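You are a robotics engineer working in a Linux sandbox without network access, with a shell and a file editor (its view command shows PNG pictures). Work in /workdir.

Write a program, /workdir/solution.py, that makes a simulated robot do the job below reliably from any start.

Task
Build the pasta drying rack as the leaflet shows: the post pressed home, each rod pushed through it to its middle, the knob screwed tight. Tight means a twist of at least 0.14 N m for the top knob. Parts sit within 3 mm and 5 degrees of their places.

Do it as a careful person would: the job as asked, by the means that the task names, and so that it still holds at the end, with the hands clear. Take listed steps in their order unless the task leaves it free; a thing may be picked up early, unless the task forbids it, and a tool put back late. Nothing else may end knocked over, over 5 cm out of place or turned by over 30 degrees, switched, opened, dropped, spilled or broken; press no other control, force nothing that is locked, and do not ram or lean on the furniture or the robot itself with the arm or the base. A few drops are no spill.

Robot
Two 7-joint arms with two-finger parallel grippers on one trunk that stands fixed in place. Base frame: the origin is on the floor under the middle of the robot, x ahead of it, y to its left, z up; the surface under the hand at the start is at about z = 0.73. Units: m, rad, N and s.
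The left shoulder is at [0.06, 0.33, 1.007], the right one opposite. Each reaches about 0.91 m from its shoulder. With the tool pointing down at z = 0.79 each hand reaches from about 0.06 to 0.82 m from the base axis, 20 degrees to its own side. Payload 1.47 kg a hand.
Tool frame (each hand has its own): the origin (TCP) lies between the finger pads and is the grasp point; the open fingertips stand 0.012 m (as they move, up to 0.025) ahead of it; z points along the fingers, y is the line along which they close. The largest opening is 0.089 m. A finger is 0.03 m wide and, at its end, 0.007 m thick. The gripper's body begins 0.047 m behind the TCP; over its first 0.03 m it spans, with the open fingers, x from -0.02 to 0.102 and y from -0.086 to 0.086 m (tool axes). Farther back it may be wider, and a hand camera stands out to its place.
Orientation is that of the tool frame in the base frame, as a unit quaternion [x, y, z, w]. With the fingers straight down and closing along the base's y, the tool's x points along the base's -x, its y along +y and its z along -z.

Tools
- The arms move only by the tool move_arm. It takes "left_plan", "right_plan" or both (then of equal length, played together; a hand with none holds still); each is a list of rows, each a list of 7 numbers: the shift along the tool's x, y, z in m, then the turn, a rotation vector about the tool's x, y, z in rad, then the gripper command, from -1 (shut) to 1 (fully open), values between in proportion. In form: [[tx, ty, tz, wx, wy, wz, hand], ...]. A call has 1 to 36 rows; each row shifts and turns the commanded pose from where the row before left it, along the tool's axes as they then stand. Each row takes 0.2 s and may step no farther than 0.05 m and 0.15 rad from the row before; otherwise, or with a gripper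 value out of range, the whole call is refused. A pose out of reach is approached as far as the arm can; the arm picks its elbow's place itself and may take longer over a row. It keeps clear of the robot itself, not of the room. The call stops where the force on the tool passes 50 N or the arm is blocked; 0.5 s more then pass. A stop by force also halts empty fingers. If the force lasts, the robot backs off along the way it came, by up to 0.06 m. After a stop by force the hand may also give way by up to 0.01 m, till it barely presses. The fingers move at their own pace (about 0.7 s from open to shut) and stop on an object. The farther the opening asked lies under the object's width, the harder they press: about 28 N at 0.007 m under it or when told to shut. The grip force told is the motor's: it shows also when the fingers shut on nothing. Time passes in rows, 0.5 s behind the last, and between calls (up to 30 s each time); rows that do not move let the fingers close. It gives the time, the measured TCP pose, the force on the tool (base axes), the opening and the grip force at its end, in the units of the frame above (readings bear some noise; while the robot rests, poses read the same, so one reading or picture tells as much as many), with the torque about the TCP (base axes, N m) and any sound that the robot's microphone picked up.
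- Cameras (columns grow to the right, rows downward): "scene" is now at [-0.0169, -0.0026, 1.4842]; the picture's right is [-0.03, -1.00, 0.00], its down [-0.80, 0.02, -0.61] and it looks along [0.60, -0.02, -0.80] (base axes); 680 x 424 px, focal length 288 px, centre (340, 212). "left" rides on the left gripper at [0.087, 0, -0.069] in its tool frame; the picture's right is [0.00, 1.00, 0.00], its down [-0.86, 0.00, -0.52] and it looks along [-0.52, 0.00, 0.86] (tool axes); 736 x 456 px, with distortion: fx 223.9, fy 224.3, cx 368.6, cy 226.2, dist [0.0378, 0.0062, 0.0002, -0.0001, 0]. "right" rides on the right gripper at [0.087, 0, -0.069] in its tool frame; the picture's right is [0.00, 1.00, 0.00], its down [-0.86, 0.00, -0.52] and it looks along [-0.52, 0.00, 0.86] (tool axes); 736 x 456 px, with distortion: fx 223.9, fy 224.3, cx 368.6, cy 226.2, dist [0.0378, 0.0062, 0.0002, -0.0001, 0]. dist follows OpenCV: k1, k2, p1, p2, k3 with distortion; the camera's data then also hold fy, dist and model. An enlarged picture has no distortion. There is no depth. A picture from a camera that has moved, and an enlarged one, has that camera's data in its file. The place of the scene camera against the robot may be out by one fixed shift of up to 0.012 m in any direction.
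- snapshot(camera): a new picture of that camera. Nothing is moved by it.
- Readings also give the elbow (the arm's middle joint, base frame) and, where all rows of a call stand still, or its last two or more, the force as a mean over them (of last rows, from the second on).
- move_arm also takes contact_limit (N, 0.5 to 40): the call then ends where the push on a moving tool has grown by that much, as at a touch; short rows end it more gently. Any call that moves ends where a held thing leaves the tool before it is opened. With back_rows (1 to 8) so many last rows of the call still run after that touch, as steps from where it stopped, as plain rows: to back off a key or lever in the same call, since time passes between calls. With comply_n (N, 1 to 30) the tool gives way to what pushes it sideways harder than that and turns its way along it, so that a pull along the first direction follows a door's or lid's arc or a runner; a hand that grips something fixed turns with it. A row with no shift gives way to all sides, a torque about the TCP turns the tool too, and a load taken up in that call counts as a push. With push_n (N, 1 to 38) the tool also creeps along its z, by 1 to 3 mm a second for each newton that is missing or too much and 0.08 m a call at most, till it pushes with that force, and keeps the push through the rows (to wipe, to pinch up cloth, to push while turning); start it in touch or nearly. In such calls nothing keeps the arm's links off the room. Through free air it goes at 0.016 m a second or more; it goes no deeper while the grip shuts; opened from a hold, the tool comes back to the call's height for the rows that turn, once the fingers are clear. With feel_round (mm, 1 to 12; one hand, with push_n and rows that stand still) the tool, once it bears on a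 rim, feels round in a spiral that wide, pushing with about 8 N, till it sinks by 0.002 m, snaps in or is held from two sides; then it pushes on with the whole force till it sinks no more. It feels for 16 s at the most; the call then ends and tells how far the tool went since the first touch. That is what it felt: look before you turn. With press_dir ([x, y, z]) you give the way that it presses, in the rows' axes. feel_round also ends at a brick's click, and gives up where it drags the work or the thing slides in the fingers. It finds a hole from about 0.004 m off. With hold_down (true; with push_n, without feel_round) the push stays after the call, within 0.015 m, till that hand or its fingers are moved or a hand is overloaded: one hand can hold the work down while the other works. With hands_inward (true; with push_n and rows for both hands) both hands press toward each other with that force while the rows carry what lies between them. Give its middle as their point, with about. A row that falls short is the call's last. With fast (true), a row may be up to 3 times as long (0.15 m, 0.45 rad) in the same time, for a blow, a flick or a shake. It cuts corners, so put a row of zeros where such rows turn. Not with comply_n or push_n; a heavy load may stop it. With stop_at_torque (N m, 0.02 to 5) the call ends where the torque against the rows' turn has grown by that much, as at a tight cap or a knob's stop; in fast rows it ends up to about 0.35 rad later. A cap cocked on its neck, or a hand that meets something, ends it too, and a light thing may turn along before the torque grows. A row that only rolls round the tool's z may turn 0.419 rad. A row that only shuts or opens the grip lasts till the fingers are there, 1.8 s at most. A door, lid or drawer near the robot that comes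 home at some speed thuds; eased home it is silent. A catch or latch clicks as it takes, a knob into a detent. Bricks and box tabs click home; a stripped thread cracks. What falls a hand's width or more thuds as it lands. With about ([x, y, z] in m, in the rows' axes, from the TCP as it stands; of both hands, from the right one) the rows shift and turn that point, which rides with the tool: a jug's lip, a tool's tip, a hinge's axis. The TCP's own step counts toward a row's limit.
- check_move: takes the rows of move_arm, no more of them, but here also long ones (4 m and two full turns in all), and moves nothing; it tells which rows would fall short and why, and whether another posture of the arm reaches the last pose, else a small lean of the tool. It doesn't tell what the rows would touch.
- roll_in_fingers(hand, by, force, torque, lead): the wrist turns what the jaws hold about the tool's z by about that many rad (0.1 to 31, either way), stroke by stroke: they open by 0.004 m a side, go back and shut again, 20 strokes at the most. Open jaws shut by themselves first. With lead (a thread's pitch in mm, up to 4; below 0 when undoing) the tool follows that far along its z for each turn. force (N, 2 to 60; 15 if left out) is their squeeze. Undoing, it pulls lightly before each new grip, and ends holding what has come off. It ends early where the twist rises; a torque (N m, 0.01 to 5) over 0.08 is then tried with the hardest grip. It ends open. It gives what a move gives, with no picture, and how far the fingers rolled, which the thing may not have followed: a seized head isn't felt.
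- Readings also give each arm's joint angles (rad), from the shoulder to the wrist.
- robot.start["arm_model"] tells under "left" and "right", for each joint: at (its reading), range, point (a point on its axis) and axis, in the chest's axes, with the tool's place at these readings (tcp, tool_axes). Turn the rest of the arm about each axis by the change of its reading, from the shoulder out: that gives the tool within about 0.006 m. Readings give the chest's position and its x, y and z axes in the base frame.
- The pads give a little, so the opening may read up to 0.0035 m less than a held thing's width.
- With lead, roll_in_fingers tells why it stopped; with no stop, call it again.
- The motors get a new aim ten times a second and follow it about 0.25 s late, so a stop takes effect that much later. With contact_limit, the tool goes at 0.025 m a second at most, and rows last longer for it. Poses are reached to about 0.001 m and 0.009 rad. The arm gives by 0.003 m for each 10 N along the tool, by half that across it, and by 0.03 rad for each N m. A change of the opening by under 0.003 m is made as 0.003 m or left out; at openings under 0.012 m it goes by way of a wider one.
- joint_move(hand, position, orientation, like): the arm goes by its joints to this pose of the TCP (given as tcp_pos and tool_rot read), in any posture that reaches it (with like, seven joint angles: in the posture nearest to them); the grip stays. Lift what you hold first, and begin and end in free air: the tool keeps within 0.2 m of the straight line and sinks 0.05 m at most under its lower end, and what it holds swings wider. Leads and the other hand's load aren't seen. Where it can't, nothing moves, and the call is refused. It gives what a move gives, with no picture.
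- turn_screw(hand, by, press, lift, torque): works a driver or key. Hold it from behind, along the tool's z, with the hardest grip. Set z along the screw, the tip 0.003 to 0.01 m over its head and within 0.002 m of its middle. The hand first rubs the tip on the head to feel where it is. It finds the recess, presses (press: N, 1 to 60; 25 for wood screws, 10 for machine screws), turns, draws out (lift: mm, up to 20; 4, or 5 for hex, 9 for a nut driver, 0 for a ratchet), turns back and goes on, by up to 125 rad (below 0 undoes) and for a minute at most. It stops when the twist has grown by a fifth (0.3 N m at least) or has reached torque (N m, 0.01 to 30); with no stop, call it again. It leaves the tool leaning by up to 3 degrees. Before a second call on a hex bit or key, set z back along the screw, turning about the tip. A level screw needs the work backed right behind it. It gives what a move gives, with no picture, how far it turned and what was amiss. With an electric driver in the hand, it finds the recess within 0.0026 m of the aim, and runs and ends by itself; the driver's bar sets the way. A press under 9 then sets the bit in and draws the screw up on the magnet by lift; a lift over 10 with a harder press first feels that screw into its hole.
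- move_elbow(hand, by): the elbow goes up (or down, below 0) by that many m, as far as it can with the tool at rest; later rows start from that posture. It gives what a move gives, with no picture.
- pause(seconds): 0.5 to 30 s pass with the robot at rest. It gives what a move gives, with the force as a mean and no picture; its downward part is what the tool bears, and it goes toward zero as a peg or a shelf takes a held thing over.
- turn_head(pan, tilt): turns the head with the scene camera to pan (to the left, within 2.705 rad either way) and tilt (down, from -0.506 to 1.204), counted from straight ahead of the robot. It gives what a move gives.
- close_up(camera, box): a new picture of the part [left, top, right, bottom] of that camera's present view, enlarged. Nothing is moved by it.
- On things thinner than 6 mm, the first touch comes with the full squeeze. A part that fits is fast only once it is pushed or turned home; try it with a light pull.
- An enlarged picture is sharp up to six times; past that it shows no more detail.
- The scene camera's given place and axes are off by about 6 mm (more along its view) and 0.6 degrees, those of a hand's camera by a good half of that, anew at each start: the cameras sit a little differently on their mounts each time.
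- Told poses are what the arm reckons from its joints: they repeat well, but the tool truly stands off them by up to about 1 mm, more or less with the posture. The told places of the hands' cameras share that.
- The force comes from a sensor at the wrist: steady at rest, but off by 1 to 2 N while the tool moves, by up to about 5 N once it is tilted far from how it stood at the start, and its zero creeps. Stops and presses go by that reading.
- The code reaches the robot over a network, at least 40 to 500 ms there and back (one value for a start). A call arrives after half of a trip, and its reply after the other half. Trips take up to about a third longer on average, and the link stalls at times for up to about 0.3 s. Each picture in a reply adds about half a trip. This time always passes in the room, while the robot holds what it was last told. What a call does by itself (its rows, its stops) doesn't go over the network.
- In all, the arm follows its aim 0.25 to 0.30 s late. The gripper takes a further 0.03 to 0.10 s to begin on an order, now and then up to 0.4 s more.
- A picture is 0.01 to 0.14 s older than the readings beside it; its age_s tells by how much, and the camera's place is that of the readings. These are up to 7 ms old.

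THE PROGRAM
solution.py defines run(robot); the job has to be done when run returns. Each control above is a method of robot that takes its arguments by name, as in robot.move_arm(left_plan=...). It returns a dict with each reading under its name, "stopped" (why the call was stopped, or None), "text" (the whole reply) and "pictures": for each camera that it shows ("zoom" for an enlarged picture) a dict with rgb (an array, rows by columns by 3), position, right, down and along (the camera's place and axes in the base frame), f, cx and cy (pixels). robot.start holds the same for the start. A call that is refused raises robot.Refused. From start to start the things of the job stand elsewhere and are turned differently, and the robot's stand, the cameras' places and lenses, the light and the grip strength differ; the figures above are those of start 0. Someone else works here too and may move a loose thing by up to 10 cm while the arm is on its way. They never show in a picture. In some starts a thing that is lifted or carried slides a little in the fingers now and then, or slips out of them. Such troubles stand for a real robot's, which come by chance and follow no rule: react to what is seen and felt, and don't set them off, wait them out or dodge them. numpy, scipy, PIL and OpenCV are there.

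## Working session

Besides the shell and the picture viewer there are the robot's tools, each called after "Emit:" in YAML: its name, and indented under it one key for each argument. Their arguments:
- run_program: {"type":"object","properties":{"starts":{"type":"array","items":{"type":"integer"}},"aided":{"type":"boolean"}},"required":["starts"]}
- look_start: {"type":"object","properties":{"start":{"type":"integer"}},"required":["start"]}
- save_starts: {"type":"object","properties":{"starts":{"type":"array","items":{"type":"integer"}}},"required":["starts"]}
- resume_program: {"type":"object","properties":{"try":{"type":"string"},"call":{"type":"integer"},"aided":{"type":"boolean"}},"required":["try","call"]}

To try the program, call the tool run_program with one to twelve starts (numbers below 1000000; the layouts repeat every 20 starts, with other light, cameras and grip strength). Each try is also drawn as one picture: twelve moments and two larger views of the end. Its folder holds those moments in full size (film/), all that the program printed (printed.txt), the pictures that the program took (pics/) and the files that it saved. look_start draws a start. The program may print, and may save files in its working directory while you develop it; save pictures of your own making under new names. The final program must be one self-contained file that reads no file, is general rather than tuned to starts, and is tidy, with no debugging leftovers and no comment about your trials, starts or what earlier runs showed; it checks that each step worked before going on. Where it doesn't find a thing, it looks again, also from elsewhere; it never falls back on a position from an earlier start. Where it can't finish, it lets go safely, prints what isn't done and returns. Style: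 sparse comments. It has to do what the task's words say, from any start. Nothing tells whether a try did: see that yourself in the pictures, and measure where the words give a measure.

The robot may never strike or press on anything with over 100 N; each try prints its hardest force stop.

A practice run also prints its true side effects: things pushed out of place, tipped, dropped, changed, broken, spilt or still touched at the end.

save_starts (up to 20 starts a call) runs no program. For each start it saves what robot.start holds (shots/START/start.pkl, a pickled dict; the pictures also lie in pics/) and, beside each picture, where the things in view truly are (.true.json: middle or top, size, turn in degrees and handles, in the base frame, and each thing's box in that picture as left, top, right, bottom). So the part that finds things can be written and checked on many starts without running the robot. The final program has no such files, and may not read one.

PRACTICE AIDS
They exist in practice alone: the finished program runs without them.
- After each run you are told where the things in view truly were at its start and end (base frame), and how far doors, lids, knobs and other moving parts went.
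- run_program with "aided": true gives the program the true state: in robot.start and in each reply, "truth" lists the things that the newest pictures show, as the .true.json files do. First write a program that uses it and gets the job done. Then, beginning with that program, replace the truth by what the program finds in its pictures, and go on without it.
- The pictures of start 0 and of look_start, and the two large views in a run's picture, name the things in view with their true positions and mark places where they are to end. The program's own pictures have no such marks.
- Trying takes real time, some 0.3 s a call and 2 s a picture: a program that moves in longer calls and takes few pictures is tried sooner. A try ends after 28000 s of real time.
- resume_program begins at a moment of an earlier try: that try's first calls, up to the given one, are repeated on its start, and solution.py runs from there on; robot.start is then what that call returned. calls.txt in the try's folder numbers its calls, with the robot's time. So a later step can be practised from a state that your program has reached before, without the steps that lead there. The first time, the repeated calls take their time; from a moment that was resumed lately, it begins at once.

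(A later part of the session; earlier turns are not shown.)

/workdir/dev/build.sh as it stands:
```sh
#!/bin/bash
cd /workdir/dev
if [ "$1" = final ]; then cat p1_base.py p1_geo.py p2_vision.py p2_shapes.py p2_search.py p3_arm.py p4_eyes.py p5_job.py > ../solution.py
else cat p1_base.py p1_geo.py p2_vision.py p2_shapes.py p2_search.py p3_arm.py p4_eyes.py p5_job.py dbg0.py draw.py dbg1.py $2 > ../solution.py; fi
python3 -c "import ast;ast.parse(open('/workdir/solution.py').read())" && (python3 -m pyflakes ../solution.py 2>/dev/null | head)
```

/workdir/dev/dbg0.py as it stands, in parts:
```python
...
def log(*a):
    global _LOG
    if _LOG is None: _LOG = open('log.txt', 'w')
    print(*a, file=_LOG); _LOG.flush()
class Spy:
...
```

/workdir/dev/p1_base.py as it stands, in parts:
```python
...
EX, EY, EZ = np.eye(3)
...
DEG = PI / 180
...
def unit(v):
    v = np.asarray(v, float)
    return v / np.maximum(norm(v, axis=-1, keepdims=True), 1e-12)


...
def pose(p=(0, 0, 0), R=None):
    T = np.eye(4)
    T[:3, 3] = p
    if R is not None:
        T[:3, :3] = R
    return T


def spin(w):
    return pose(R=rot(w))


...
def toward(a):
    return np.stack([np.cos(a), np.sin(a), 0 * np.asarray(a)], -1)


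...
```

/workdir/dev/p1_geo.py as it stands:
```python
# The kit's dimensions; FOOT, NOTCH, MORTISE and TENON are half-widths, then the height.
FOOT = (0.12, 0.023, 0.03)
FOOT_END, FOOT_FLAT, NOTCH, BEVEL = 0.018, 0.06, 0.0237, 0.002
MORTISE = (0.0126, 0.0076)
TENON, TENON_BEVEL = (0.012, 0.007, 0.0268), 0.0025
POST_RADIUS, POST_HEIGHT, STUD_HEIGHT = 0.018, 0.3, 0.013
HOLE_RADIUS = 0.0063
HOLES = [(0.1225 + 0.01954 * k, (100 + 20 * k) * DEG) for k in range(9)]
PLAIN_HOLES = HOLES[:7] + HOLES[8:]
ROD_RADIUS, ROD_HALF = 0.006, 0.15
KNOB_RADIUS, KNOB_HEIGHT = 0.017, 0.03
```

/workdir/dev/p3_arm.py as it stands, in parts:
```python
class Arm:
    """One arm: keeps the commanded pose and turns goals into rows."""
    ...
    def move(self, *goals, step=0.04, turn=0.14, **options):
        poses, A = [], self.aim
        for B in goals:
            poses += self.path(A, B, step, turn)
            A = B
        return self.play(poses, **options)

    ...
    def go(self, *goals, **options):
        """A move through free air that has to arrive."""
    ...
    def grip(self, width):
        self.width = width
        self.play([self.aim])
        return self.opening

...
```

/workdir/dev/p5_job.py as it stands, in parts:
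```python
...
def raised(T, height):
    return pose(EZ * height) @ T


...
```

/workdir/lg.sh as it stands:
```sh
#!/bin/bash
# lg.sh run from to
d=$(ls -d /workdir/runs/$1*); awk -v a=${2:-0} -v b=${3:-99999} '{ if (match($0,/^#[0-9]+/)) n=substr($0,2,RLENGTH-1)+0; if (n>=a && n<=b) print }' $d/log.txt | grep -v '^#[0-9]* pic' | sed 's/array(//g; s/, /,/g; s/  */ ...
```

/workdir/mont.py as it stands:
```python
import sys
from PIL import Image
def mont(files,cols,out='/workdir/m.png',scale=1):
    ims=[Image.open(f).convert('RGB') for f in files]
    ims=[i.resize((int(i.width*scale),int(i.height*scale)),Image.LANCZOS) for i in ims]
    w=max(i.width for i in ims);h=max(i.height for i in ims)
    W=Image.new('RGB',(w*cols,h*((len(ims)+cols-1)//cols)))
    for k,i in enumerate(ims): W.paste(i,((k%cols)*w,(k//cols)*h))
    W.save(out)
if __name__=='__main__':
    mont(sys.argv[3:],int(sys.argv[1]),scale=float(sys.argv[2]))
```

```bash
cd /workdir && ./lg.sh 008 64 | grep -v "^ d0"
```

```text
#64 t=109.0 R n=3 p=[0.4781,-0.1169,0.791] F=[0.07,0.02,-1.45] T=[-0.08,0.02,0.0] op=0.0459/27.4 q=[-0.2,0.4,0.7,2.2,-0.4,0.6,-0.7] 
 trim [-0.47 0.38 0.17 -0.37 0.13 -0.12]
 sight: held moved [ 0.33 0.17 0.17 -0.09 0.24 0.01] rack [482.48 -69.82 729.7 -0.14 -0.09 174.98] rel [ -0.16 0.7 35.83 -0.19 0.44 -89.84]
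#67 t=111.1 R n=4 p=[0.4779,-0.1161,0.773] F=[0.32,0.12,-1.45] T=[-0.08,0.04,0.0] op=0.0459/28.2 q=[-0.2,0.4,0.7,2.2,-0.4,0.6,-0.7] 
#68 t=112.3 R n=3 p=[0.4782,-0.1168,0.7746] F=[0.3,0.02,-1.23] T=[-0.05,0.07,0.0] op=0.0459/27.6 q=[-0.2,0.4,0.7,2.2,-0.4,0.6,-0.7] 
#69 t=113.6 R n=3 p=[0.4782,-0.1158,0.7742] F=[0.16,0.02,-1.26] T=[-0.07,0.03,0.0] op=0.0459/27.6 q=[-0.2,0.4,0.7,2.2,-0.4,0.6,-0.7] 
 trim [ 0.43 0.06 -0.15 0.09 -0.18 0.16]
 sight: held moved [-0.15 -0.11 -0.43 0.01 -0.1 0.09] rack [482.74 -69.85 729.94 -0.2 -0.22 174.98] rel [ -0.04 -0.26 18.34 0.24 0.03 -90.07]
#72 t=115.5 R n=3 p=[0.4782,-0.1158,0.7741] F=[0.17,-0.05,-1.24] T=[-0.06,0.02,0.0] op=0.0459/27.6 q=[-0.2,0.4,0.7,2.2,-0.4,0.6,-0.7] 
 trim [ 0.29 0. -0.37 0.13 -0.17 0.07]
#73 t=118.3 R n=11 contact_limit=5 p=[0.4786,-0.1154,0.7555] F=[-1.3,-0.4,3.4] T=[-0.39,0.14,-0.05] op=0.0459/27.9 q=[-0.2,0.5,0.6,2.2,-0.5,0.6,-0.7] 
#74 t=121.0 R n=10 push_n=25 press_dir=[-0.01 -0. 1. ] p=[0.4796,-0.1145,0.7542] F=[-6.32,-3.99,21.62] T=[-0.06,0.46,-0.02] op=0.0459/28.0 q=[-0.2,0.5,0.6,2.2,-0.5,0.6,-0.7] 
 mate end [1.69 1.28 1.55 0.07 0.24 0.08]
#75 t=123.6 R n=1 p=[0.4789,-0.1148,0.754] F=[0.2,0.15,0.48] T=[0.0,0.01,0.01] op=0.0888/0.0 q=[-0.2,0.5,0.6,2.2,-0.5,0.6,-0.7] 
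#76 t=124.7 R n=2 p=[0.4773,-0.117,0.8034] F=[0.2,0.1,0.5] T=[-0.01,0.04,0.0] op=0.0888/0.1 q=[-0.3,0.3,0.7,2.2,-0.4,0.7,-0.8] 
#77 t=125.7 R n=1 p=[0.4802,-0.1148,0.8148] F=[0.3,-0.2,0.1] T=[0.03,0.04,0.0] op=0.0888/0.1 q=[-0.3,0.3,0.7,2.2,-0.3,0.7,-0.8] 
#79 t=130.2 R n=14 p=[0.42,-0.3259,0.9325] F=[0.4,0.1,0.3] T=[-0.02,0.08,0.0] op=0.0617/0.1 q=[-0.5,-0.6,0.5,2.7,0.5,0.7,-0.4] 
 examine post ([ 336.51,-327.28, 760.07, 73.39, 66.25, 73.81]),[ 0.4731,-0.3271, 0.7607]))
#82 t=133.3 R n=4 p=[0.4881,-0.3259,0.8364] F=[0.1,-0.1,0.4] T=[0.02,0.03,0.01] op=0.0617/0.0 q=[-0.8,0.1,0.8,2.4,-0.1,0.7,0.1] 
#83 t=134.4 R n=2 p=[0.4856,-0.3277,0.8362] F=[0.2,0.3,0.1] T=[-0.03,0.02,0.0] op=0.0617/0.1 q=[-0.8,0.1,0.8,2.4,-0.1,0.7,0.1] 
#85 t=138.2 R n=4 contact_limit=6 p=[0.4854,-0.3276,0.7658] F=[0.3,-0.3,0.2] T=[0.06,0.04,0.0] op=0.0617/0.0 q=[-0.7,0.3,0.6,2.4,-0.4,0.5,0.3] 
#86 t=140.1 R n=1 p=[0.4852,-0.3277,0.7659] F=[0.24,-0.29,0.35] T=[0.05,0.08,-0.01] op=0.0353/28.0 q=[-0.7,0.3,0.6,2.4,-0.4,0.5,0.3] 
 held [-148.74 -0.88 5.55 -64.91 72.26 -64.32]
#87 t=142.8 R n=10 p=[0.4851,-0.3268,1.0163] F=[0.0,-0.3,-1.9] T=[0.04,-0.03,-0.01] op=0.0353/27.7 q=[-0.8,-0.2,0.7,2.1,0.2,1.2,-0.1] 
#88 t=147.9 R n=22 p=[0.4816,-0.0752,1.0078] F=[-0.1,-0.1,-1.8] T=[-0.02,0.02,-0.01] op=0.0353/27.5 q=[-0.4,0.0,0.4,2.5,1.8,1.4,-2.5] 
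 in hand [-0.98 2.24 -0.48 0.46 0.11 -0.07]
#90 t=150.7 R n=9 p=[0.4805,-0.0743,0.9452] F=[0.03,0.15,-1.96] T=[0.0,0.01,0.01] op=0.0353/28.1 q=[-0.4,0.2,0.5,2.4,1.8,1.4,-2.7] 
#91 t=151.9 R n=3 p=[0.4814,-0.0742,0.9461] F=[-0.18,-0.04,-1.96] T=[0.01,0.01,-0.04] op=0.0353/28.1 q=[-0.4,0.2,0.5,2.4,1.8,1.4,-2.7] 
#92 t=153.2 R n=3 p=[0.4806,-0.0734,0.9464] F=[-0.32,-0.02,-1.79] T=[-0.02,0.01,-0.04] op=0.0353/28.5 q=[-0.4,0.2,0.5,2.4,1.7,1.4,-2.7] 
#93 t=154.5 R n=3 p=[0.4813,-0.0742,0.9458] F=[0.27,-0.01,-1.62] T=[-0.04,0.02,0.04] op=0.0353/27.6 q=[-0.4,0.3,0.5,2.4,1.7,1.4,-2.7] 
 trim [-0.35 0.19 -0.26 0.44 0.38 -0.31]
#94 t=158.2 L n=15 p=[0.2885,0.02,0.8447] F=[0.08,-0.74,-0.53] T=[0.04,0.01,-0.01] op=0.0092/0.0 q=[-1.0,-0.6,1.8,2.1,0.6,1.3,1.2] 
#96 t=161.1 L n=10 p=[0.4534,0.1416,0.8444] F=[0.45,-0.05,0.13] T=[0.0,0.01,0.0] op=0.0092/0.0 q=[-1.3,-0.5,1.8,2.2,0.2,0.9,0.1] 
 sight: held moved [ 0.08 1.09 1. 0.27 -0.23 -0.06] rack [482.8 -71.25 729.97 -0.18 -0.16 175.13] rel [-0.85 -0.97 67.64 -0.11 0.13 0.23]
#99 t=163.1 R n=3 p=[0.4813,-0.0749,0.9388] F=[0.0,-0.19,-2.0] T=[-0.01,0.01,-0.01] op=0.0353/27.8 q=[-0.4,0.3,0.5,2.4,1.7,1.4,-2.7] 
#100 t=164.3 R n=3 p=[0.4801,-0.0749,0.9393] F=[0.03,-0.11,-1.84] T=[-0.02,0.01,0.0] op=0.0353/27.6 q=[-0.4,0.3,0.5,2.4,1.7,1.4,-2.7] 
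#101 t=165.6 R n=3 p=[0.4811,-0.0749,0.9389] F=[0.19,-0.12,-1.47] T=[-0.08,0.03,0.04] op=0.0353/27.8 q=[-0.4,0.3,0.5,2.4,1.8,1.4,-2.7] 
 trim [-0.27 0.33 -0.07 -0.28 0.07 -0.18]
#102 t=166.9 L n=3 p=[0.4533,0.1414,0.8444] F=[-0.02,-0.16,0.12] T=[0.02,-0.02,-0.01] op=0.0092/0.0 q=[-1.3,-0.5,1.8,2.2,0.2,0.9,0.1] 
 sight: held moved [-0.47 0.08 0.35 -0.05 -0.08 0.08] rack [483.47 -71.27 730.67 -0.17 -0.15 175.17] rel [-0.67 0.03 60.39 -0.11 0.11 -0.25]
#105 t=168.9 R n=3 p=[0.481,-0.0739,0.9384] F=[-0.05,-0.03,-1.68] T=[-0.05,0.02,-0.01] op=0.0353/27.6 q=[-0.4,0.3,0.5,2.4,1.8,1.4,-2.7] 
#106 t=170.2 R n=3 p=[0.481,-0.0753,0.9381] F=[-0.35,0.0,-1.53] T=[-0.05,0.02,-0.05] op=0.0353/28.3 q=[-0.4,0.3,0.5,2.4,1.7,1.4,-2.7] 
#107 t=171.5 R n=3 p=[0.4811,-0.0743,0.9379] F=[0.15,0.01,-1.94] T=[0.01,0.01,0.01] op=0.0353/27.5 q=[-0.4,0.3,0.5,2.4,1.8,1.4,-2.7] 
#108 t=172.8 R n=3 p=[0.4809,-0.0744,0.9392] F=[-0.01,0.11,-1.95] T=[0.0,0.01,-0.01] op=0.0353/27.2 q=[-0.4,0.3,0.5,2.4,1.7,1.4,-2.7] 
 trim [ 0.88 0.07 0.15 0.05 -0.19 0.05]
#109 t=176.7 R n=16 contact_limit=5 p=[0.4814,-0.0742,0.9106] F=[-0.1,0.0,0.4] T=[-0.02,0.04,0.0] op=0.0353/27.5 q=[-0.4,0.4,0.5,2.4,1.7,1.3,-2.8] ['stopped in row 16 (right hand): touch']
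#110 t=179.4 R n=10 push_n=25 press_dir=[-1. -0.01 -0.01] p=[0.4822,-0.0738,0.9085] F=[-2.69,-2.28,20.14] T=[0.18,0.31,-0.04] op=0.0356/27.9 q=[-0.4,0.4,0.5,2.4,1.7,1.4,-2.8] ['heard: snap']
 mate end [-0.03 1.22 0.98 0.16 0.64 -0.1 ]
#111 t=181.5 R n=1 p=[0.4822,-0.0739,0.9084] F=[0.09,-0.1,0.4] T=[-0.04,0.01,0.01] op=0.0888/0.2 q=[-0.4,0.4,0.5,2.4,1.7,1.4,-2.8] 
#112 t=182.6 R n=2 p=[0.469,-0.1334,0.8993] F=[0.2,0.0,0.5] T=[-0.06,0.03,0.03] op=0.0888/0.0 q=[-0.5,0.4,0.4,2.4,1.6,1.4,-2.8] 
#113 t=183.6 R n=1 p=[0.471,-0.133,0.9079] F=[0.3,-0.1,0.6] T=[-0.06,0.02,0.04] op=0.0888/0.0 q=[-0.5,0.4,0.4,2.4,1.6,1.4,-2.8] 
#114 t=186.8 L n=13 p=[0.3893,0.4497,1.0496] F=[0.0,-0.4,-0.3] T=[0.05,0.0,-0.02] op=0.0092/0.2 q=[-0.8,-0.5,0.4,2.2,0.2,1.4,-0.5] 
#115 t=187.9 R n=2 p=[0.4618,-0.1814,0.906] F=[-0.2,0.3,0.1] T=[0.0,0.0,-0.05] op=0.0888/0.0 q=[-0.6,0.4,0.3,2.4,1.5,1.5,-2.8] 
#116 t=189.2 R n=3 p=[0.4622,-0.1817,1.0264] F=[-0.2,0.1,-0.2] T=[0.04,0.0,-0.02] op=0.0888/0.1 q=[-0.6,-0.0,0.3,2.5,1.5,1.6,-2.5] 
#117 t=193.0 R n=16 p=[0.3919,-0.4501,1.0511] F=[0.3,-0.1,0.4] T=[0.03,0.04,0.0] op=0.0888/0.0 q=[-1.0,-0.5,0.5,2.2,0.2,1.4,-0.6] 
#118 t=193.9 R n=1 p=[0.3897,-0.4496,1.0487] F=[0.3,0.1,0.2] T=[-0.01,0.03,0.0] op=0.0888/0.0 q=[-1.0,-0.5,0.5,2.2,0.2,1.4,-0.6] 
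#119 t=197.2 R n=13 p=[0.4826,-0.071,1.1141] F=[0.3,-0.1,0.3] T=[0.01,0.03,0.0] op=0.07/0.0 q=[-1.5,-0.8,1.3,1.5,0.8,1.8,1.5] 
#120 t=200.7 R n=4 contact_limit=6 p=[0.482,-0.0714,1.0439] F=[0.4,0.2,0.6] T=[-0.02,0.05,0.01] op=0.07/0.0 q=[-1.4,-0.8,1.4,1.7,0.8,1.7,1.4] 
#121 t=202.0 R n=3 p=[0.482,-0.0714,1.0441] F=[0.42,0.15,0.59] T=[-0.01,0.06,0.01] op=0.07/0.2 q=[-1.4,-0.8,1.4,1.7,0.8,1.7,1.4] 
#122 t=203.3 R n=3 p=[0.4828,-0.0717,1.0461] F=[0.2,0.36,0.17] T=[-0.04,0.03,0.0] op=0.07/0.1 q=[-1.4,-0.8,1.3,1.7,0.8,1.6,1.4] 
#123 t=204.6 R n=3 p=[0.4831,-0.0717,1.0451] F=[0.43,0.05,0.47] T=[0.01,0.06,0.0] op=0.07/0.2 q=[-1.4,-0.8,1.4,1.7,0.8,1.7,1.4] 
#124 t=205.9 R n=3 p=[0.4828,-0.0715,1.046] F=[0.49,-0.18,0.43] T=[0.04,0.06,0.0] op=0.07/0.0 q=[-1.4,-0.8,1.4,1.7,0.8,1.7,1.4] 
 trim [-0.28 0.01 -0.33 -0.18 0.32 -0.1 ]
#125 t=207.7 R n=1 p=[0.4828,-0.0715,1.046] F=[0.44,-0.2,0.4] T=[0.05,0.07,0.0] op=0.0356/28.2 q=[-1.4,-0.8,1.4,1.7,0.8,1.7,1.4] 
#126 t=208.8 R n=2 p=[0.4828,-0.0715,1.046] F=[0.5,-0.2,0.3] T=[0.04,0.06,-0.01] op=0.0356/28.2 q=[-1.4,-0.8,1.4,1.7,0.8,1.7,1.4] 
#127 t=210.3 R n=4 p=[0.4829,-0.0715,1.046] F=[-0.55,-0.03,5.77] T=[0.02,0.17,-0.01] op=0.0356/28.3 q=[-1.4,-0.8,1.4,1.7,0.8,1.7,1.4] 
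#129 t=214.0 L n=10 p=[0.4204,0.1267,0.9309] F=[-0.1,-0.1,0.0] T=[0.02,-0.02,-0.01] op=0.0211/0.2 q=[-0.6,-0.7,1.1,2.5,0.7,0.8,0.1] 
 examine rod ([489.59,123.1 ,753.89, 69.22, 69.24, 69.33]),[0.4896,0.1231,0.7539]))
#132 t=217.1 L n=5 p=[0.4717,0.1232,0.8369] F=[0.1,-0.4,-0.2] T=[0.06,0.02,-0.02] op=0.0211/0.0 q=[-1.7,-0.5,2.1,2.0,0.6,1.1,0.0] 
#134 t=221.0 L n=4 contact_limit=6 p=[0.4585,0.1239,0.7752] F=[-0.2,-0.3,-0.3] T=[0.05,-0.02,-0.02] op=0.0211/0.1 q=[-1.8,-0.6,2.2,2.1,0.7,1.0,-0.1] ['stopped in row 4 (left hand): touch']
#135 t=221.9 L n=1 p=[0.4585,0.1239,0.7753] F=[-0.13,-0.33,-0.48] T=[0.06,-0.01,-0.03] op=0.0211/0.0 q=[-1.8,-0.6,2.2,2.1,0.7,1.0,-0.1] 
#136 t=222.9 L n=2 p=[0.4722,0.123,0.8445] F=[-0.2,-0.6,-0.2] T=[0.1,-0.02,-0.02] op=0.0211/0.1 q=[-1.7,-0.5,2.0,2.0,0.6,1.1,0.0] 
 TROUBLE in take the grasp missed
#138 t=226.2 L n=7 p=[0.2931,0.1271,0.9318] F=[0.0,-0.1,0.2] T=[0.03,0.0,-0.02] op=0.0211/0.0 q=[-0.1,-1.1,0.9,2.8,0.7,1.0,0.2] 
 examine rod ([360. ,156.26,753.11, 69.21, 68.92, 69.23]),[0.36 ,0.1563,0.7531]))
#141 t=229.2 L n=5 p=[0.3413,0.1556,0.8361] F=[-0.1,-0.6,-0.5] T=[0.08,0.0,-0.02] op=0.0211/0.2 q=[-0.7,-0.3,1.2,2.5,0.5,0.9,0.2] 
 TROUBLE in take it has moved
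#144 t=232.4 L n=6 p=[0.4215,0.1265,0.9312] F=[-0.1,-0.1,0.1] T=[0.03,-0.02,-0.01] op=0.0211/0.1 q=[-0.5,-0.6,1.1,2.5,0.6,0.8,0.1] 
 examine rod ([490.54,123.22,754.96, 69.35, 69.38, 69.25]),[0.4905,0.1232,0.755 ]))
#147 t=235.5 L n=5 p=[0.473,0.1229,0.8382] F=[-0.2,-0.7,-0.4] T=[0.1,-0.02,-0.03] op=0.0211/0.1 q=[-1.8,-0.5,2.1,2.0,0.6,1.1,0.0] 
#149 t=239.2 L n=5 contact_limit=6 p=[0.4578,0.1231,0.7684] F=[-0.3,-0.2,-0.3] T=[0.04,-0.04,-0.02] op=0.0211/0.0 q=[-1.8,-0.6,2.2,2.1,0.7,1.0,-0.1] 
#150 t=240.5 L n=1 p=[0.4577,0.1231,0.7683] F=[-0.26,-0.29,-0.35] T=[0.05,-0.01,-0.02] op=0.0116/28.1 q=[-1.8,-0.6,2.2,2.1,0.7,1.0,-0.1] 
 held [ 34.31 0.16 7.1 -77.83 77.59 -63.26]
#151 t=242.1 L n=4 p=[0.4578,0.1228,0.7985] F=[-0.3,-0.3,-0.6] T=[0.06,-0.02,-0.02] op=0.0116/27.7 q=[-1.8,-0.6,2.1,2.1,0.6,1.0,-0.0] 
#152 t=246.5 L n=19 p=[0.4696,0.0939,0.9271] F=[0.0,-0.2,-0.6] T=[0.02,0.0,0.0] op=0.0116/27.7 q=[-1.2,-0.5,1.5,2.2,0.8,1.1,1.6] 
#153 t=248.4 L n=6 p=[0.4707,0.0762,0.8966] F=[-0.09,-0.18,-0.48] T=[0.01,-0.04,0.0] op=0.0116/27.5 q=[-1.3,-0.5,1.6,2.2,0.9,1.0,1.6] 
#154 t=249.7 L n=3 p=[0.4708,0.0751,0.8978] F=[-0.11,-0.07,-0.46] T=[-0.01,-0.01,-0.01] op=0.0116/27.9 q=[-1.3,-0.5,1.6,2.2,0.9,1.0,1.6] 
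#155 t=251.0 L n=3 p=[0.47,0.0761,0.8976] F=[-0.15,-0.06,-0.46] T=[0.01,-0.03,-0.01] op=0.0116/27.8 q=[-1.3,-0.5,1.6,2.2,0.9,1.0,1.6] 
#156 t=252.3 L n=3 p=[0.47,0.0762,0.8964] F=[-0.05,-0.13,-0.43] T=[0.02,-0.02,-0.01] op=0.0116/27.9 q=[-1.3,-0.5,1.6,2.2,0.9,1.0,1.6] 
 trim [ 0.65 -0.17 0.71 -0.09 0.15 -0.35]
 sight: held moved [0.56 1.04 1.92 0.13 0.34 0.03] rack [482.53 -71.75 730.18 -0.13 -0.06 174.88] rel [ 32.13 -179.85 153.45 89.64 8.49 8.49]
#160 t=254.6 L n=3 p=[0.4709,0.0663,0.8953] F=[-0.13,-0.17,-0.51] T=[-0.01,-0.01,-0.01] op=0.0116/27.7 q=[-1.3,-0.5,1.7,2.1,0.9,1.0,1.6] 
 trim [-0.21 0.13 0.23 -0.09 0.07 -0.32]
 sight: held moved [-0.11 0.2 0.99 0.08 0.01 -0.01] rack [482.55 -71.73 730.46 -0.16 -0.03 174.87] rel [ 30.14 -171.04 152.35 89.72 8.16 8.1 ]
#164 t=256.9 L n=3 p=[0.4709,0.0635,0.8952] F=[-0.13,-0.11,-0.53] T=[0.0,-0.02,-0.01] op=0.0116/28.5 q=[-1.3,-0.6,1.7,2.1,0.9,1.0,1.6] 
#165 t=258.4 L n=3 p=[0.4709,0.0635,0.8952] F=[-0.19,-0.12,-0.53] T=[0.01,0.0,-0.01] op=0.0116/28.0 q=[-1.3,-0.6,1.7,2.1,0.9,1.0,1.6] 
 trim [-0.06 -0. 0.28 0.06 -0.07 0.13]
#166 t=260.2 L n=6 contact_limit=12 p=[0.4717,0.0579,0.8958] F=[-0.32,-0.01,0.17] T=[-0.03,-0.04,-0.01] op=0.0116/27.9 q=[-1.3,-0.6,1.7,2.1,0.9,1.0,1.6] 
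#167 t=262.1 L n=6 contact_limit=12 p=[0.472,0.0518,0.8958] F=[-0.15,-0.25,-0.06] T=[-0.05,-0.02,-0.02] op=0.0116/27.9 q=[-1.3,-0.6,1.7,2.1,0.9,1.0,1.6] 
#168 t=264.0 L n=6 contact_limit=12 p=[0.4723,0.0457,0.8956] F=[-0.23,-0.18,-0.14] T=[-0.05,-0.03,-0.01] op=0.0116/27.6 q=[-1.3,-0.6,1.7,2.1,0.9,1.0,1.6] 
#169 t=265.9 L n=6 contact_limit=12 p=[0.4731,0.0393,0.8958] F=[-0.1,0.06,-0.27] T=[-0.01,-0.02,0.0] op=0.0116/27.1 q=[-1.3,-0.6,1.7,2.1,0.9,1.0,1.6] 
#170 t=267.8 L n=6 contact_limit=12 p=[0.4733,0.0332,0.8959] F=[0.06,0.02,-0.24] T=[0.0,-0.06,0.04] op=0.0116/28.1 q=[-1.3,-0.6,1.7,2.1,0.9,1.1,1.6] 
#171 t=269.9 L n=7 contact_limit=12 p=[0.4738,0.0272,0.8958] F=[0.01,-0.02,-0.44] T=[-0.01,-0.06,0.03] op=0.0116/28.3 q=[-1.3,-0.6,1.7,2.1,0.9,1.1,1.6] 
#172 t=271.8 L n=6 contact_limit=12 p=[0.4743,0.0209,0.896] F=[0.1,-0.02,-0.18] T=[0.0,-0.04,0.04] op=0.0116/27.8 q=[-1.3,-0.6,1.8,2.0,0.9,1.1,1.6] 
```

```bash
cd /workdir && grep "^  d0" runs/008_start7/log.txt | tail -6; ls runs/008_start7/pics | tail -6; python3 mont.py 2 0.9 $(ls runs/008_start7/d*sight*.jpg | tail -3) $(ls runs/008_start7/d*take_1.jpg | tail -1)
```

```text
  d011 sight [[0.7, 0.81, 0.0], [0.78, 0.97, 0.96]]
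  d012 bad_take [[0.96], [0.95]]
  d013 bad_take [[0.65], [0.54]]
  d014 take [[0.96], [0.95]]
  d015 sight [[0.95, 0.86, 0.2, 0.91], [0.94, 0.0, 0.5, 0.82], [0.58, 0.43, 0.0, 0.59]]
  d016 sight [[0.95, 0.86, 0.25, 0.89], [0.94, 0.0, 0.5, 0.82], [0.58, 0.44, 0.0, 0.52]]
196_zoom.json
196_zoom.png
207_zoom.json
207_zoom.png
208_zoom.json
208_zoom.png
```

View /workdir/m.png

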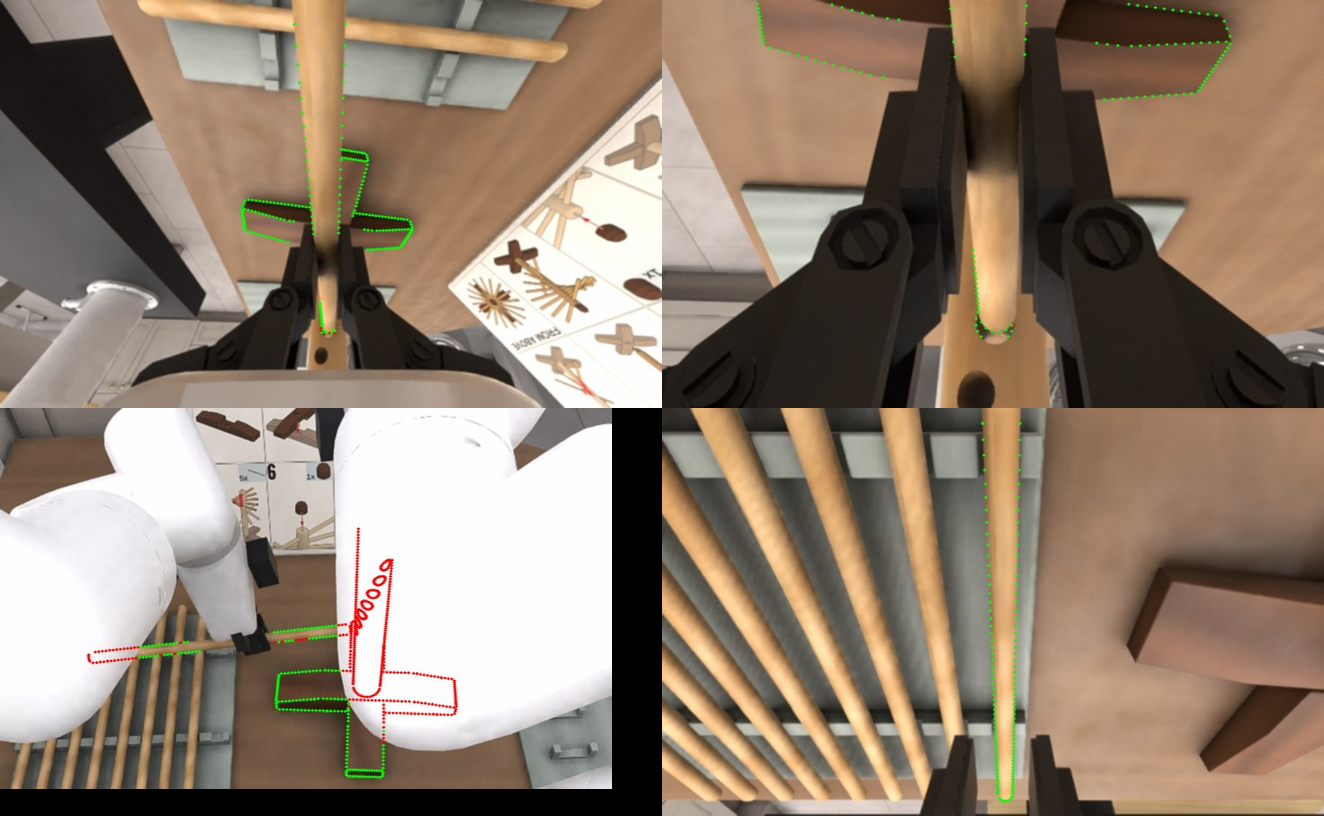

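```bash
cd /workdir && cat > dev/x1.py <<'E'
def run(robot):
    robot = Spy(robot)
    st = _pk.load(open('/workdir/shots/7/start.pkl', 'rb'))
    robot.start = dict(st, **robot.start)
    L, R = Arm(robot, 'left'), Arm(robot, 'right')
    R.width = 0
    out = toward(94.9 * DEG)
    L.grip(0.02)
    L.go(pose(out * 0.16) @ L.aim, step=0.02, rest=2)
    robot.snapshot(camera='left'); robot.snapshot(camera='right')
    L.grip(0)
    robot.snapshot(camera='left')
    for d in [0.03, 0.03, 0.02, 0.01, 0.01, 0.005] + [0.003] * 7 + [0.005] * 3:
        if L.move(pose(-out * d) @ L.aim, step=0.004, contact_limit=20, rest=3): break
    robot.snapshot(camera='left'); robot.snapshot(camera='right')
    for d in [-0.005] * 8:
        if L.move(pose(-out * d) @ L.aim, step=0.004, contact_limit=20, rest=3): break
    robot.snapshot(camera='left')
E
dev/build.sh dev x1.py; tail -3 runs/008_start7/calls.txt | cut -c1-200
```

```text
172 271.8 s move_arm
173 272.0 s close_up
174 272.3 s close_up
```

Emit:
resume_program:
  try: "008_start7"
  call: 174

```text
start 7: the program ran to its end; ended at 321 s after 33 calls; force stops 0; side effects: pasta post is still touched; pasta rod is still touched; picture: runs/009_start7/film.png
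truly, at the start (base frame, m): lower rack foot middle [0.52, -0.096, 0.745], turned -89.0 degrees; notched cross foot middle [0.516, -0.421, 0.753], turned -90.0 degrees; drying rod middle [0.49, 0.364, 0.754], turned 0.0 degrees; drying rod middle [0.49, 0.334, 0.754], turned 0.0 degrees; drying rod middle [0.49, 0.304, 0.754], turned 0.0 degrees; drying rod middle [0.49, 0.274, 0.754], turned 0.0 degrees; drying rod middle [0.49, 0.244, 0.754], turned 0.0 degrees; drying rod middle [0.49, 0.214, 0.754], turned 0.0 degrees; drying rod middle [0.49, 0.186, 0.754], turned 0.0 degrees; drying rod middle [0.49, 0.154, 0.754], turned 0.0 degrees; drying rod middle [0.49, 0.124, 0.754], turned 0.0 degrees; drilled post middle [0.479, -0.328, 0.762], turned -90.0 degrees; top knob middle [0.349, -0.452, 0.753], turned -105.0 degrees; post board middle [0.476, -0.366, 0.744], turned -90.0 degrees; rod board middle [0.49, 0.245, 0.741], turned -90.0 degrees; pasta rack leaflet middle [0.854, -0.044, 0.863], turned -91.0 degrees
truly, at the end (base frame, m): lower rack foot middle [0.482, -0.079, 0.745], turned -5.0 degrees; notched cross foot middle [0.482, -0.078, 0.745], turned -5.0 degrees; drying rod middle [0.49, 0.364, 0.754], turned 0.0 degrees; drying rod middle [0.49, 0.334, 0.754], turned 0.0 degrees; drying rod middle [0.49, 0.304, 0.754], turned 0.0 degrees; drying rod middle [0.49, 0.274, 0.754], turned 0.0 degrees; drying rod middle [0.49, 0.244, 0.754], turned 0.0 degrees; drying rod middle [0.49, 0.214, 0.754], turned 0.0 degrees; drying rod middle [0.49, 0.186, 0.754], turned 0.0 degrees; drying rod middle [0.49, 0.156, 0.754], turned 0.0 degrees; drying rod middle [0.48, -0.046, 0.882], turned 95.0 degrees; drilled post middle [0.482, -0.074, 0.904],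 turned -5.0 degrees; rod board middle [0.49, 0.245, 0.741], turned -90.0 degrees; pasta rack leaflet middle [0.854, -0.044, 0.863], turned -91.0 degrees; post board middle [0.476, -0.366, 0.744], turned -90.0 degrees
```

```bash
cd /workdir && ./lg.sh 009 | sed 's/q=\[[^]]*\]//'
```

```text
#1 t=273.4 L n=1 p=[0.4742,0.021,0.8957] F=[-0.1,-0.12,-0.23] T=[0.03,-0.03,-0.01] op=0.0205/0.1  
#2 t=276.1 L n=10 p=[0.4602,0.1805,0.8956] F=[-0.27,0.01,-0.23] T=[0.03,-0.01,-0.02] op=0.0205/0.0  
#5 t=277.7 L n=1 p=[0.4603,0.1803,0.8956] F=[-0.19,-0.26,-0.26] T=[0.02,-0.03,-0.01] op=0.0116/28.1  
#7 t=280.9 L n=11 contact_limit=20 p=[0.4631,0.1505,0.8959] F=[-0.09,-0.2,-0.16] T=[0.03,-0.04,0.03] op=0.0116/28.2  
#8 t=283.8 L n=11 contact_limit=20 p=[0.4655,0.1204,0.8966] F=[0.07,0.12,-0.07] T=[0.01,-0.04,0.04] op=0.0116/27.7  
#9 t=286.1 L n=8 contact_limit=20 p=[0.4675,0.1004,0.897] F=[-0.15,1.05,0.59] T=[-0.02,-0.04,0.06] op=0.0116/28.0  
#10 t=288.0 L n=6 contact_limit=20 p=[0.4681,0.09,0.8968] F=[0.08,0.07,0.11] T=[-0.02,-0.02,0.05] op=0.0116/28.0  
#11 t=289.8 L n=6 contact_limit=20 p=[0.4694,0.0839,0.897] F=[-1.83,6.48,3.05] T=[0.04,-0.02,-0.14] op=0.0116/28.1  
#12 t=291.5 L n=5 contact_limit=20 p=[0.4694,0.0768,0.8967] F=[-0.28,2.43,1.8] T=[-0.03,-0.02,0.01] op=0.0116/28.5  
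#13 t=293.0 L n=4 contact_limit=20 p=[0.4697,0.0724,0.8969] F=[-0.03,0.79,1.93] T=[-0.05,-0.03,0.05] op=0.0116/28.0  
#14 t=294.5 L n=4 contact_limit=20 p=[0.4699,0.0719,0.8972] F=[-1.25,4.81,3.76] T=[-0.02,0.0,-0.07] op=0.0116/28.0  
#15 t=296.0 L n=4 contact_limit=20 p=[0.4702,0.0705,0.8971] F=[-1.71,7.29,3.28] T=[-0.02,0.01,-0.13] op=0.0116/27.9  
#16 t=297.5 L n=4 contact_limit=20 p=[0.4704,0.0645,0.8969] F=[-0.22,2.38,1.96] T=[-0.06,-0.03,0.03] op=0.0116/28.2  
#17 t=298.9 L n=4 contact_limit=20 p=[0.4707,0.0635,0.8972] F=[-1.56,6.29,3.5] T=[-0.01,-0.02,-0.09] op=0.0116/28.0  
#18 t=300.4 L n=4 contact_limit=20 p=[0.4708,0.0613,0.8967] F=[-1.47,7.93,3.5] T=[-0.04,-0.01,-0.09] op=0.0116/28.1  
#19 t=301.9 L n=4 contact_limit=20 p=[0.4712,0.058,0.8968] F=[-1.38,7.22,3.74] T=[-0.04,-0.02,-0.07] op=0.0116/28.0  
#20 t=303.6 L n=5 contact_limit=20 p=[0.4723,0.0523,0.8968] F=[-1.09,5.15,3.16] T=[0.01,0.0,-0.06] op=0.0116/28.0  
#21 t=305.3 L n=5 contact_limit=20 p=[0.4723,0.0478,0.897] F=[-1.05,6.6,3.52] T=[0.0,0.03,-0.07] op=0.0116/28.1  
#22 t=307.0 L n=5 contact_limit=20 p=[0.4726,0.0431,0.8973] F=[-1.02,6.74,3.75] T=[-0.01,0.01,-0.03] op=0.0116/27.4  
#25 t=309.2 L n=5 contact_limit=20 p=[0.4718,0.0436,0.8972] F=[1.3,-0.47,2.22] T=[-0.01,0.0,0.16] op=0.0116/28.4  
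#26 t=311.0 L n=5 contact_limit=20 p=[0.4712,0.0477,0.8963] F=[0.7,-3.15,1.59] T=[-0.07,-0.03,0.09] op=0.0116/28.0  ['heard: pop']
#27 t=312.6 L n=5 contact_limit=20 p=[0.4709,0.0547,0.8964] F=[-0.03,-0.52,0.3] T=[0.04,-0.01,-0.01] op=0.0116/27.6  
#28 t=314.3 L n=5 contact_limit=20 p=[0.4707,0.0597,0.8964] F=[-0.03,-0.11,-0.17] T=[0.06,-0.02,-0.01] op=0.0116/27.4  
#29 t=316.0 L n=5 contact_limit=20 p=[0.4702,0.0648,0.8963] F=[-0.07,-0.15,-0.18] T=[0.06,-0.02,0.0] op=0.0116/27.8  
#30 t=317.7 L n=5 contact_limit=20 p=[0.47,0.0702,0.8962] F=[-0.06,-0.08,-0.29] T=[0.06,-0.01,-0.02] op=0.0116/28.3  
#31 t=319.4 L n=5 contact_limit=20 p=[0.469,0.0752,0.8961] F=[0.08,-0.22,-0.24] T=[0.09,-0.01,0.02] op=0.0116/27.9  
#32 t=321.1 L n=5 contact_limit=20 p=[0.4693,0.0794,0.8958] F=[-0.12,-0.07,-0.21] T=[0.09,-0.01,-0.01] op=0.0116/27.5  
```

```bash
cd /workdir && cat > dev/x1.py <<'E'
def run(robot):
    robot = Spy(robot)
    st = _pk.load(open('/workdir/shots/7/start.pkl', 'rb'))
    robot.start = dict(st, **robot.start)
    L, R = Arm(robot, 'left'), Arm(robot, 'right')
    R.width = 0
    out = toward(94.9 * DEG)
    def tr():
        r = robot.snapshot(camera='left')
        log('   ', [(t['name'][:9], t['centre']) for t in r['truth'] if 'post' == t['name'][-4:] or 'lower' in t['name'] or (t['centre'][2] > 0.8 and 'rod' in t['name'])], 'RF', robot.last['right_mean force'] if 'right_mean force' in robot.last else robot.last['right_contact_force'], robot.last['right_tcp_pos'])
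    R.move(raised(R.aim, -0.006), step=0.002, rest=3)
    L.grip(0.02)
    L.go(pose(out * 0.16) @ L.aim, step=0.02, rest=2)
    L.grip(0)
    for d in [0.08, 0.006, 0.006, 0.006] + [0.004] * 7 + [0.002] * 7:
        s = L.move(pose(-out * d) @ L.aim, step=0.004, contact_limit=20, rest=3)
        tr()
        if s or L.force @ out > 16: break
    L.grip(0.02); tr()
E
dev/build.sh dev x1.py
```

```text
(no output)
```

Emit:
resume_program:
  try: "008_start7"
  call: 174
  aided: true

```text
start 7: the program ran to its end; ended at 309 s after 32 calls; force stops 0; side effects: pasta post is still touched; picture: runs/010_start7/film.png
truly, at the start (base frame, m): lower rack foot middle [0.52, -0.096, 0.745], turned -89.0 degrees; notched cross foot middle [0.516, -0.421, 0.753], turned -90.0 degrees; drying rod middle [0.49, 0.364, 0.754], turned 0.0 degrees; drying rod middle [0.49, 0.334, 0.754], turned 0.0 degrees; drying rod middle [0.49, 0.304, 0.754], turned 0.0 degrees; drying rod middle [0.49, 0.274, 0.754], turned 0.0 degrees; drying rod middle [0.49, 0.244, 0.754], turned 0.0 degrees; drying rod middle [0.49, 0.214, 0.754], turned 0.0 degrees; drying rod middle [0.49, 0.186, 0.754], turned 0.0 degrees; drying rod middle [0.49, 0.154, 0.754], turned 0.0 degrees; drying rod middle [0.49, 0.124, 0.754], turned 0.0 degrees; drilled post middle [0.479, -0.328, 0.762], turned -90.0 degrees; top knob middle [0.349, -0.452, 0.753], turned -105.0 degrees; post board middle [0.476, -0.366, 0.744], turned -90.0 degrees; rod board middle [0.49, 0.245, 0.741], turned -90.0 degrees; pasta rack leaflet middle [0.854, -0.044, 0.863], turned -91.0 degrees
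truly, at the end (base frame, m): lower rack foot middle [0.484, -0.082, 0.746], turned -5.0 degrees; notched cross foot middle [0.484, -0.082, 0.746], turned -5.0 degrees; drying rod middle [0.49, 0.364, 0.754], turned 0.0 degrees; drying rod middle [0.49, 0.334, 0.754], turned 0.0 degrees; drying rod middle [0.49, 0.304, 0.754], turned 0.0 degrees; drying rod middle [0.49, 0.274, 0.754], turned 0.0 degrees; drying rod middle [0.49, 0.244, 0.754], turned 0.0 degrees; drying rod middle [0.49, 0.214, 0.754], turned 0.0 degrees; drying rod middle [0.49, 0.186, 0.754], turned 0.0 degrees; drying rod middle [0.49, 0.156, 0.754], turned 0.0 degrees; drying rod middle [0.483, -0.065, 0.882], turned 96.0 degrees; drilled post middle [0.485, -0.078, 0.904], turned -5.0 degrees; rod board middle [0.49, 0.245, 0.741], turned -90.0 degrees; pasta rack leaflet middle [0.854, -0.044, 0.863], turned -91.0 degrees; post board middle [0.476, -0.366, 0.744], turned -90.0 degrees
```

```bash
cd /workdir && ./lg.sh 010 | sed 's/q=\[[^]]*\]//; s/contact_limit=20//; s/op=[^ ]*//'
```

```text
#1 t=274.4 R n=7 p=[0.4829,-0.0719,1.0461] F=[-2.17,0.14,11.14] T=[-0.05,0.26,-0.03]   
#2 t=275.5 L n=1 p=[0.474,0.0211,0.8959] F=[0.03,-0.11,-0.32] T=[0.0,0.01,-0.02]   
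#3 t=278.2 L n=10 p=[0.4609,0.1806,0.896] F=[-0.23,0.06,-0.13] T=[0.0,-0.04,0.0]   
#4 t=279.3 L n=1 p=[0.4608,0.1804,0.8962] F=[-0.04,-0.27,-0.04] T=[0.02,-0.03,0.02]   
#5 t=284.6 L n=23  p=[0.4677,0.1069,0.8962] F=[-2.03,10.47,3.2] T=[0.26,0.01,-0.14]   
 [('lower rac',[0.484,-0.077,0.745]),('drying ro',[0.479,-0.019,0.88]),('drilled p',[0.484,-0.075,0.904])] RF [1.19,-4.79,10.07] [0.4848,-0.0752,1.0462]
#7 t=286.5 L n=5  p=[0.4678,0.0949,0.8955] F=[0.99,-0.37,0.08] T=[0.06,-0.02,0.15]   
 [('lower rac',[0.484,-0.079,0.745]),('drying ro',[0.48,-0.03,0.881]),('drilled p',[0.484,-0.075,0.904])] RF [2.22,-1.43,9.86] [0.4849,-0.0736,1.0464]
#9 t=288.5 L n=5  p=[0.4681,0.0933,0.8958] F=[-0.58,6.08,1.41] T=[0.13,-0.02,0.05]   
 [('lower rac',[0.484,-0.079,0.745]),('drying ro',[0.48,-0.032,0.881]),('drilled p',[0.484,-0.076,0.904])] RF [1.76,-3.37,10.17] [0.4846,-0.0745,1.0463]
#11 t=290.4 L n=5  p=[0.4691,0.0864,0.8961] F=[-0.75,5.39,2.88] T=[0.06,0.03,-0.03]   
 [('lower rac',[0.484,-0.079,0.745]),('drying ro',[0.481,-0.039,0.881]),('drilled p',[0.484,-0.075,0.904])] RF [2.32,-2.53,10.16] [0.4846,-0.0741,1.0463]
#13 t=292.3 L n=5  p=[0.4698,0.0856,0.8966] F=[-2.57,11.59,3.92] T=[0.14,0.0,-0.16]   
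 [('lower rac',[0.484,-0.079,0.745]),('drying ro',[0.481,-0.04,0.881]),('drilled p',[0.484,-0.076,0.904])] RF [1.75,-4.73,9.93] [0.4848,-0.0755,1.0461]
#15 t=294.2 L n=5  p=[0.4697,0.0744,0.8961] F=[1.44,-1.7,1.26] T=[0.01,-0.03,0.19]   
 [('lower rac',[0.484,-0.079,0.746]),('drying ro',[0.482,-0.051,0.882]),('drilled p',[0.484,-0.075,0.904])] RF [3.0,-0.67,10.28] [0.4849,-0.0729,1.0462]
#17 t=296.2 L n=5  p=[0.4705,0.0742,0.8962] F=[-0.91,3.77,3.85] T=[0.02,0.01,-0.01]   
 [('lower rac',[0.484,-0.079,0.745]),('drying ro',[0.482,-0.051,0.882]),('drilled p',[0.484,-0.075,0.904])] RF [2.65,-2.06,10.08] [0.4848,-0.0736,1.0463]
#19 t=298.2 L n=5  p=[0.471,0.0734,0.8968] F=[-2.33,9.72,5.07] T=[0.07,0.0,-0.14]   
 [('lower rac',[0.484,-0.079,0.745]),('drying ro',[0.482,-0.052,0.882]),('drilled p',[0.484,-0.076,0.904])] RF [2.11,-4.18,10.01] [0.4848,-0.0748,1.0463]
#21 t=300.1 L n=5  p=[0.4714,0.0724,0.8971] F=[-3.42,14.46,5.62] T=[0.14,-0.01,-0.23]   
 [('lower rac',[0.484,-0.079,0.745]),('drying ro',[0.482,-0.053,0.882]),('drilled p',[0.484,-0.076,0.904])] RF [1.71,-5.95,9.75] [0.4847,-0.0758,1.0461]
#23 t=301.8 L n=4  p=[0.4712,0.0668,0.8964] F=[-1.87,11.84,4.5] T=[0.17,0.04,-0.09]   
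 [('lower rac',[0.484,-0.081,0.746]),('drying ro',[0.482,-0.058,0.882]),('drilled p',[0.484,-0.077,0.904])] RF [2.06,-5.26,10.12] [0.4849,-0.0757,1.0462]
#25 t=303.6 L n=4  p=[0.4717,0.0627,0.8963] F=[-2.12,11.85,4.41] T=[0.17,0.04,-0.11]   
 [('lower rac',[0.484,-0.082,0.746]),('drying ro',[0.483,-0.062,0.882]),('drilled p',[0.485,-0.078,0.904])] RF [1.99,-6.26,10.23] [0.485,-0.0763,1.0462]
#27 t=305.3 L n=4  p=[0.4721,0.0622,0.8963] F=[-3.14,14.76,5.42] T=[0.13,0.04,-0.22]   
 [('lower rac',[0.484,-0.082,0.746]),('drying ro',[0.483,-0.063,0.882]),('drilled p',[0.485,-0.078,0.904])] RF [2.13,-6.7,10.16] [0.4852,-0.0764,1.046]
#29 t=307.0 L n=4  p=[0.4724,0.0613,0.8963] F=[-3.44,15.78,5.36] T=[0.12,0.03,-0.24]   
 [('lower rac',[0.484,-0.083,0.746]),('drying ro',[0.483,-0.064,0.882]),('drilled p',[0.485,-0.079,0.904])] RF [2.16,-7.37,10.08] [0.4853,-0.0768,1.046]
#31 t=308.4 L n=1 p=[0.4707,0.0514,0.8955] F=[-0.67,3.08,0.94] T=[0.01,-0.01,-0.01]   
 [('lower rac',[0.484,-0.082,0.746]),('drying ro',[0.483,-0.065,0.882]),('drilled p',[0.485,-0.078,0.904])] RF [1.58,-5.76,10.85] [0.4851,-0.0759,1.0462]
```

```bash
cd /workdir && cat > dev/x1.py <<'E'
def run(robot):
    robot = Spy(robot)
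    st = _pk.load(open('/workdir/shots/7/start.pkl', 'rb'))
    robot.start = dict(st, **robot.start)
    L, R = Arm(robot, 'left'), Arm(robot, 'right')
    R.width = 0
    out = toward(94.9 * DEG)
    def tr():
        r = robot.snapshot(camera='left')
        log('   ', [t['centre'] for t in r['truth'] if 'post' == t['name'][-4:] or 'lower' in t['name'] or (t['centre'][2] > 0.8 and 'rod' in t['name'])])
    R.move(raised(R.aim, -0.006), step=0.002, rest=3)
    tr()
    L.grip(0.02)
    L.go(pose(out * 0.16) @ L.aim, step=0.02, rest=2)
    zero = L.force
    tr()
    L.grip(0)
    L.move(raised(L.aim, 0.004) @ spin(EY * 0.012 * np.sign(L.aim[:3, 1] @ np.cross(out, EZ))), rest=2)
    tr()
    for d in [0.03, 0.03, 0.02, 0.01, 0.01] + [0.005] * 3 + [0.002] * 12:
        f = L.force - zero
        side = f - out * (f @ out)
        fix = unit(side) * (0.0005 + 0.0003 * norm(side)) if norm(side) > 0.8 else 0 * side
        s = L.move(pose(-out * d + fix) @ L.aim, step=0.004, contact_limit=20, rest=3)
        if d < 0.006: tr()
        if s or L.force @ out > 12: break
    L.grip(0.02); tr()
E
dev/build.sh dev x1.py
```

```text
(no output)
```

Emit:
resume_program:
  try: "008_start7"
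  call: 174
  aided: true

```text
start 7: the program ran to its end; ended at 322 s after 45 calls; force stops 0; side effects: pasta post is still touched; picture: runs/011_start7/film.png
truly, at the start (base frame, m): lower rack foot middle [0.52, -0.096, 0.745], turned -89.0 degrees; notched cross foot middle [0.516, -0.421, 0.753], turned -90.0 degrees; drying rod middle [0.49, 0.364, 0.754], turned 0.0 degrees; drying rod middle [0.49, 0.334, 0.754], turned 0.0 degrees; drying rod middle [0.49, 0.304, 0.754], turned 0.0 degrees; drying rod middle [0.49, 0.274, 0.754], turned 0.0 degrees; drying rod middle [0.49, 0.244, 0.754], turned 0.0 degrees; drying rod middle [0.49, 0.214, 0.754], turned 0.0 degrees; drying rod middle [0.49, 0.186, 0.754], turned 0.0 degrees; drying rod middle [0.49, 0.154, 0.754], turned 0.0 degrees; drying rod middle [0.49, 0.124, 0.754], turned 0.0 degrees; drilled post middle [0.479, -0.328, 0.762], turned -90.0 degrees; top knob middle [0.349, -0.452, 0.753], turned -105.0 degrees; post board middle [0.476, -0.366, 0.744], turned -90.0 degrees; rod board middle [0.49, 0.245, 0.741], turned -90.0 degrees; pasta rack leaflet middle [0.854, -0.044, 0.863], turned -91.0 degrees
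truly, at the end (base frame, m): lower rack foot middle [0.483, -0.071, 0.745], turned -5.0 degrees; notched cross foot middle [0.483, -0.07, 0.745], turned -5.0 degrees; drying rod middle [0.49, 0.364, 0.754], turned 0.0 degrees; drying rod middle [0.49, 0.334, 0.754], turned 0.0 degrees; drying rod middle [0.49, 0.304, 0.754], turned 0.0 degrees; drying rod middle [0.49, 0.274, 0.754], turned 0.0 degrees; drying rod middle [0.49, 0.244, 0.754], turned 0.0 degrees; drying rod middle [0.49, 0.214, 0.754], turned 0.0 degrees; drying rod middle [0.49, 0.186, 0.754], turned 0.0 degrees; drying rod middle [0.49, 0.156, 0.754], turned 0.0 degrees; drying rod middle [0.484, -0.085, 0.882], turned 95.0 degrees; drilled post middle [0.483, -0.071, 0.903], turned -5.0 degrees; rod board middle [0.49, 0.245, 0.741], turned -90.0 degrees; pasta rack leaflet middle [0.854, -0.044, 0.863], turned -91.0 degrees; post board middle [0.476, -0.366, 0.744], turned -90.0 degrees
```

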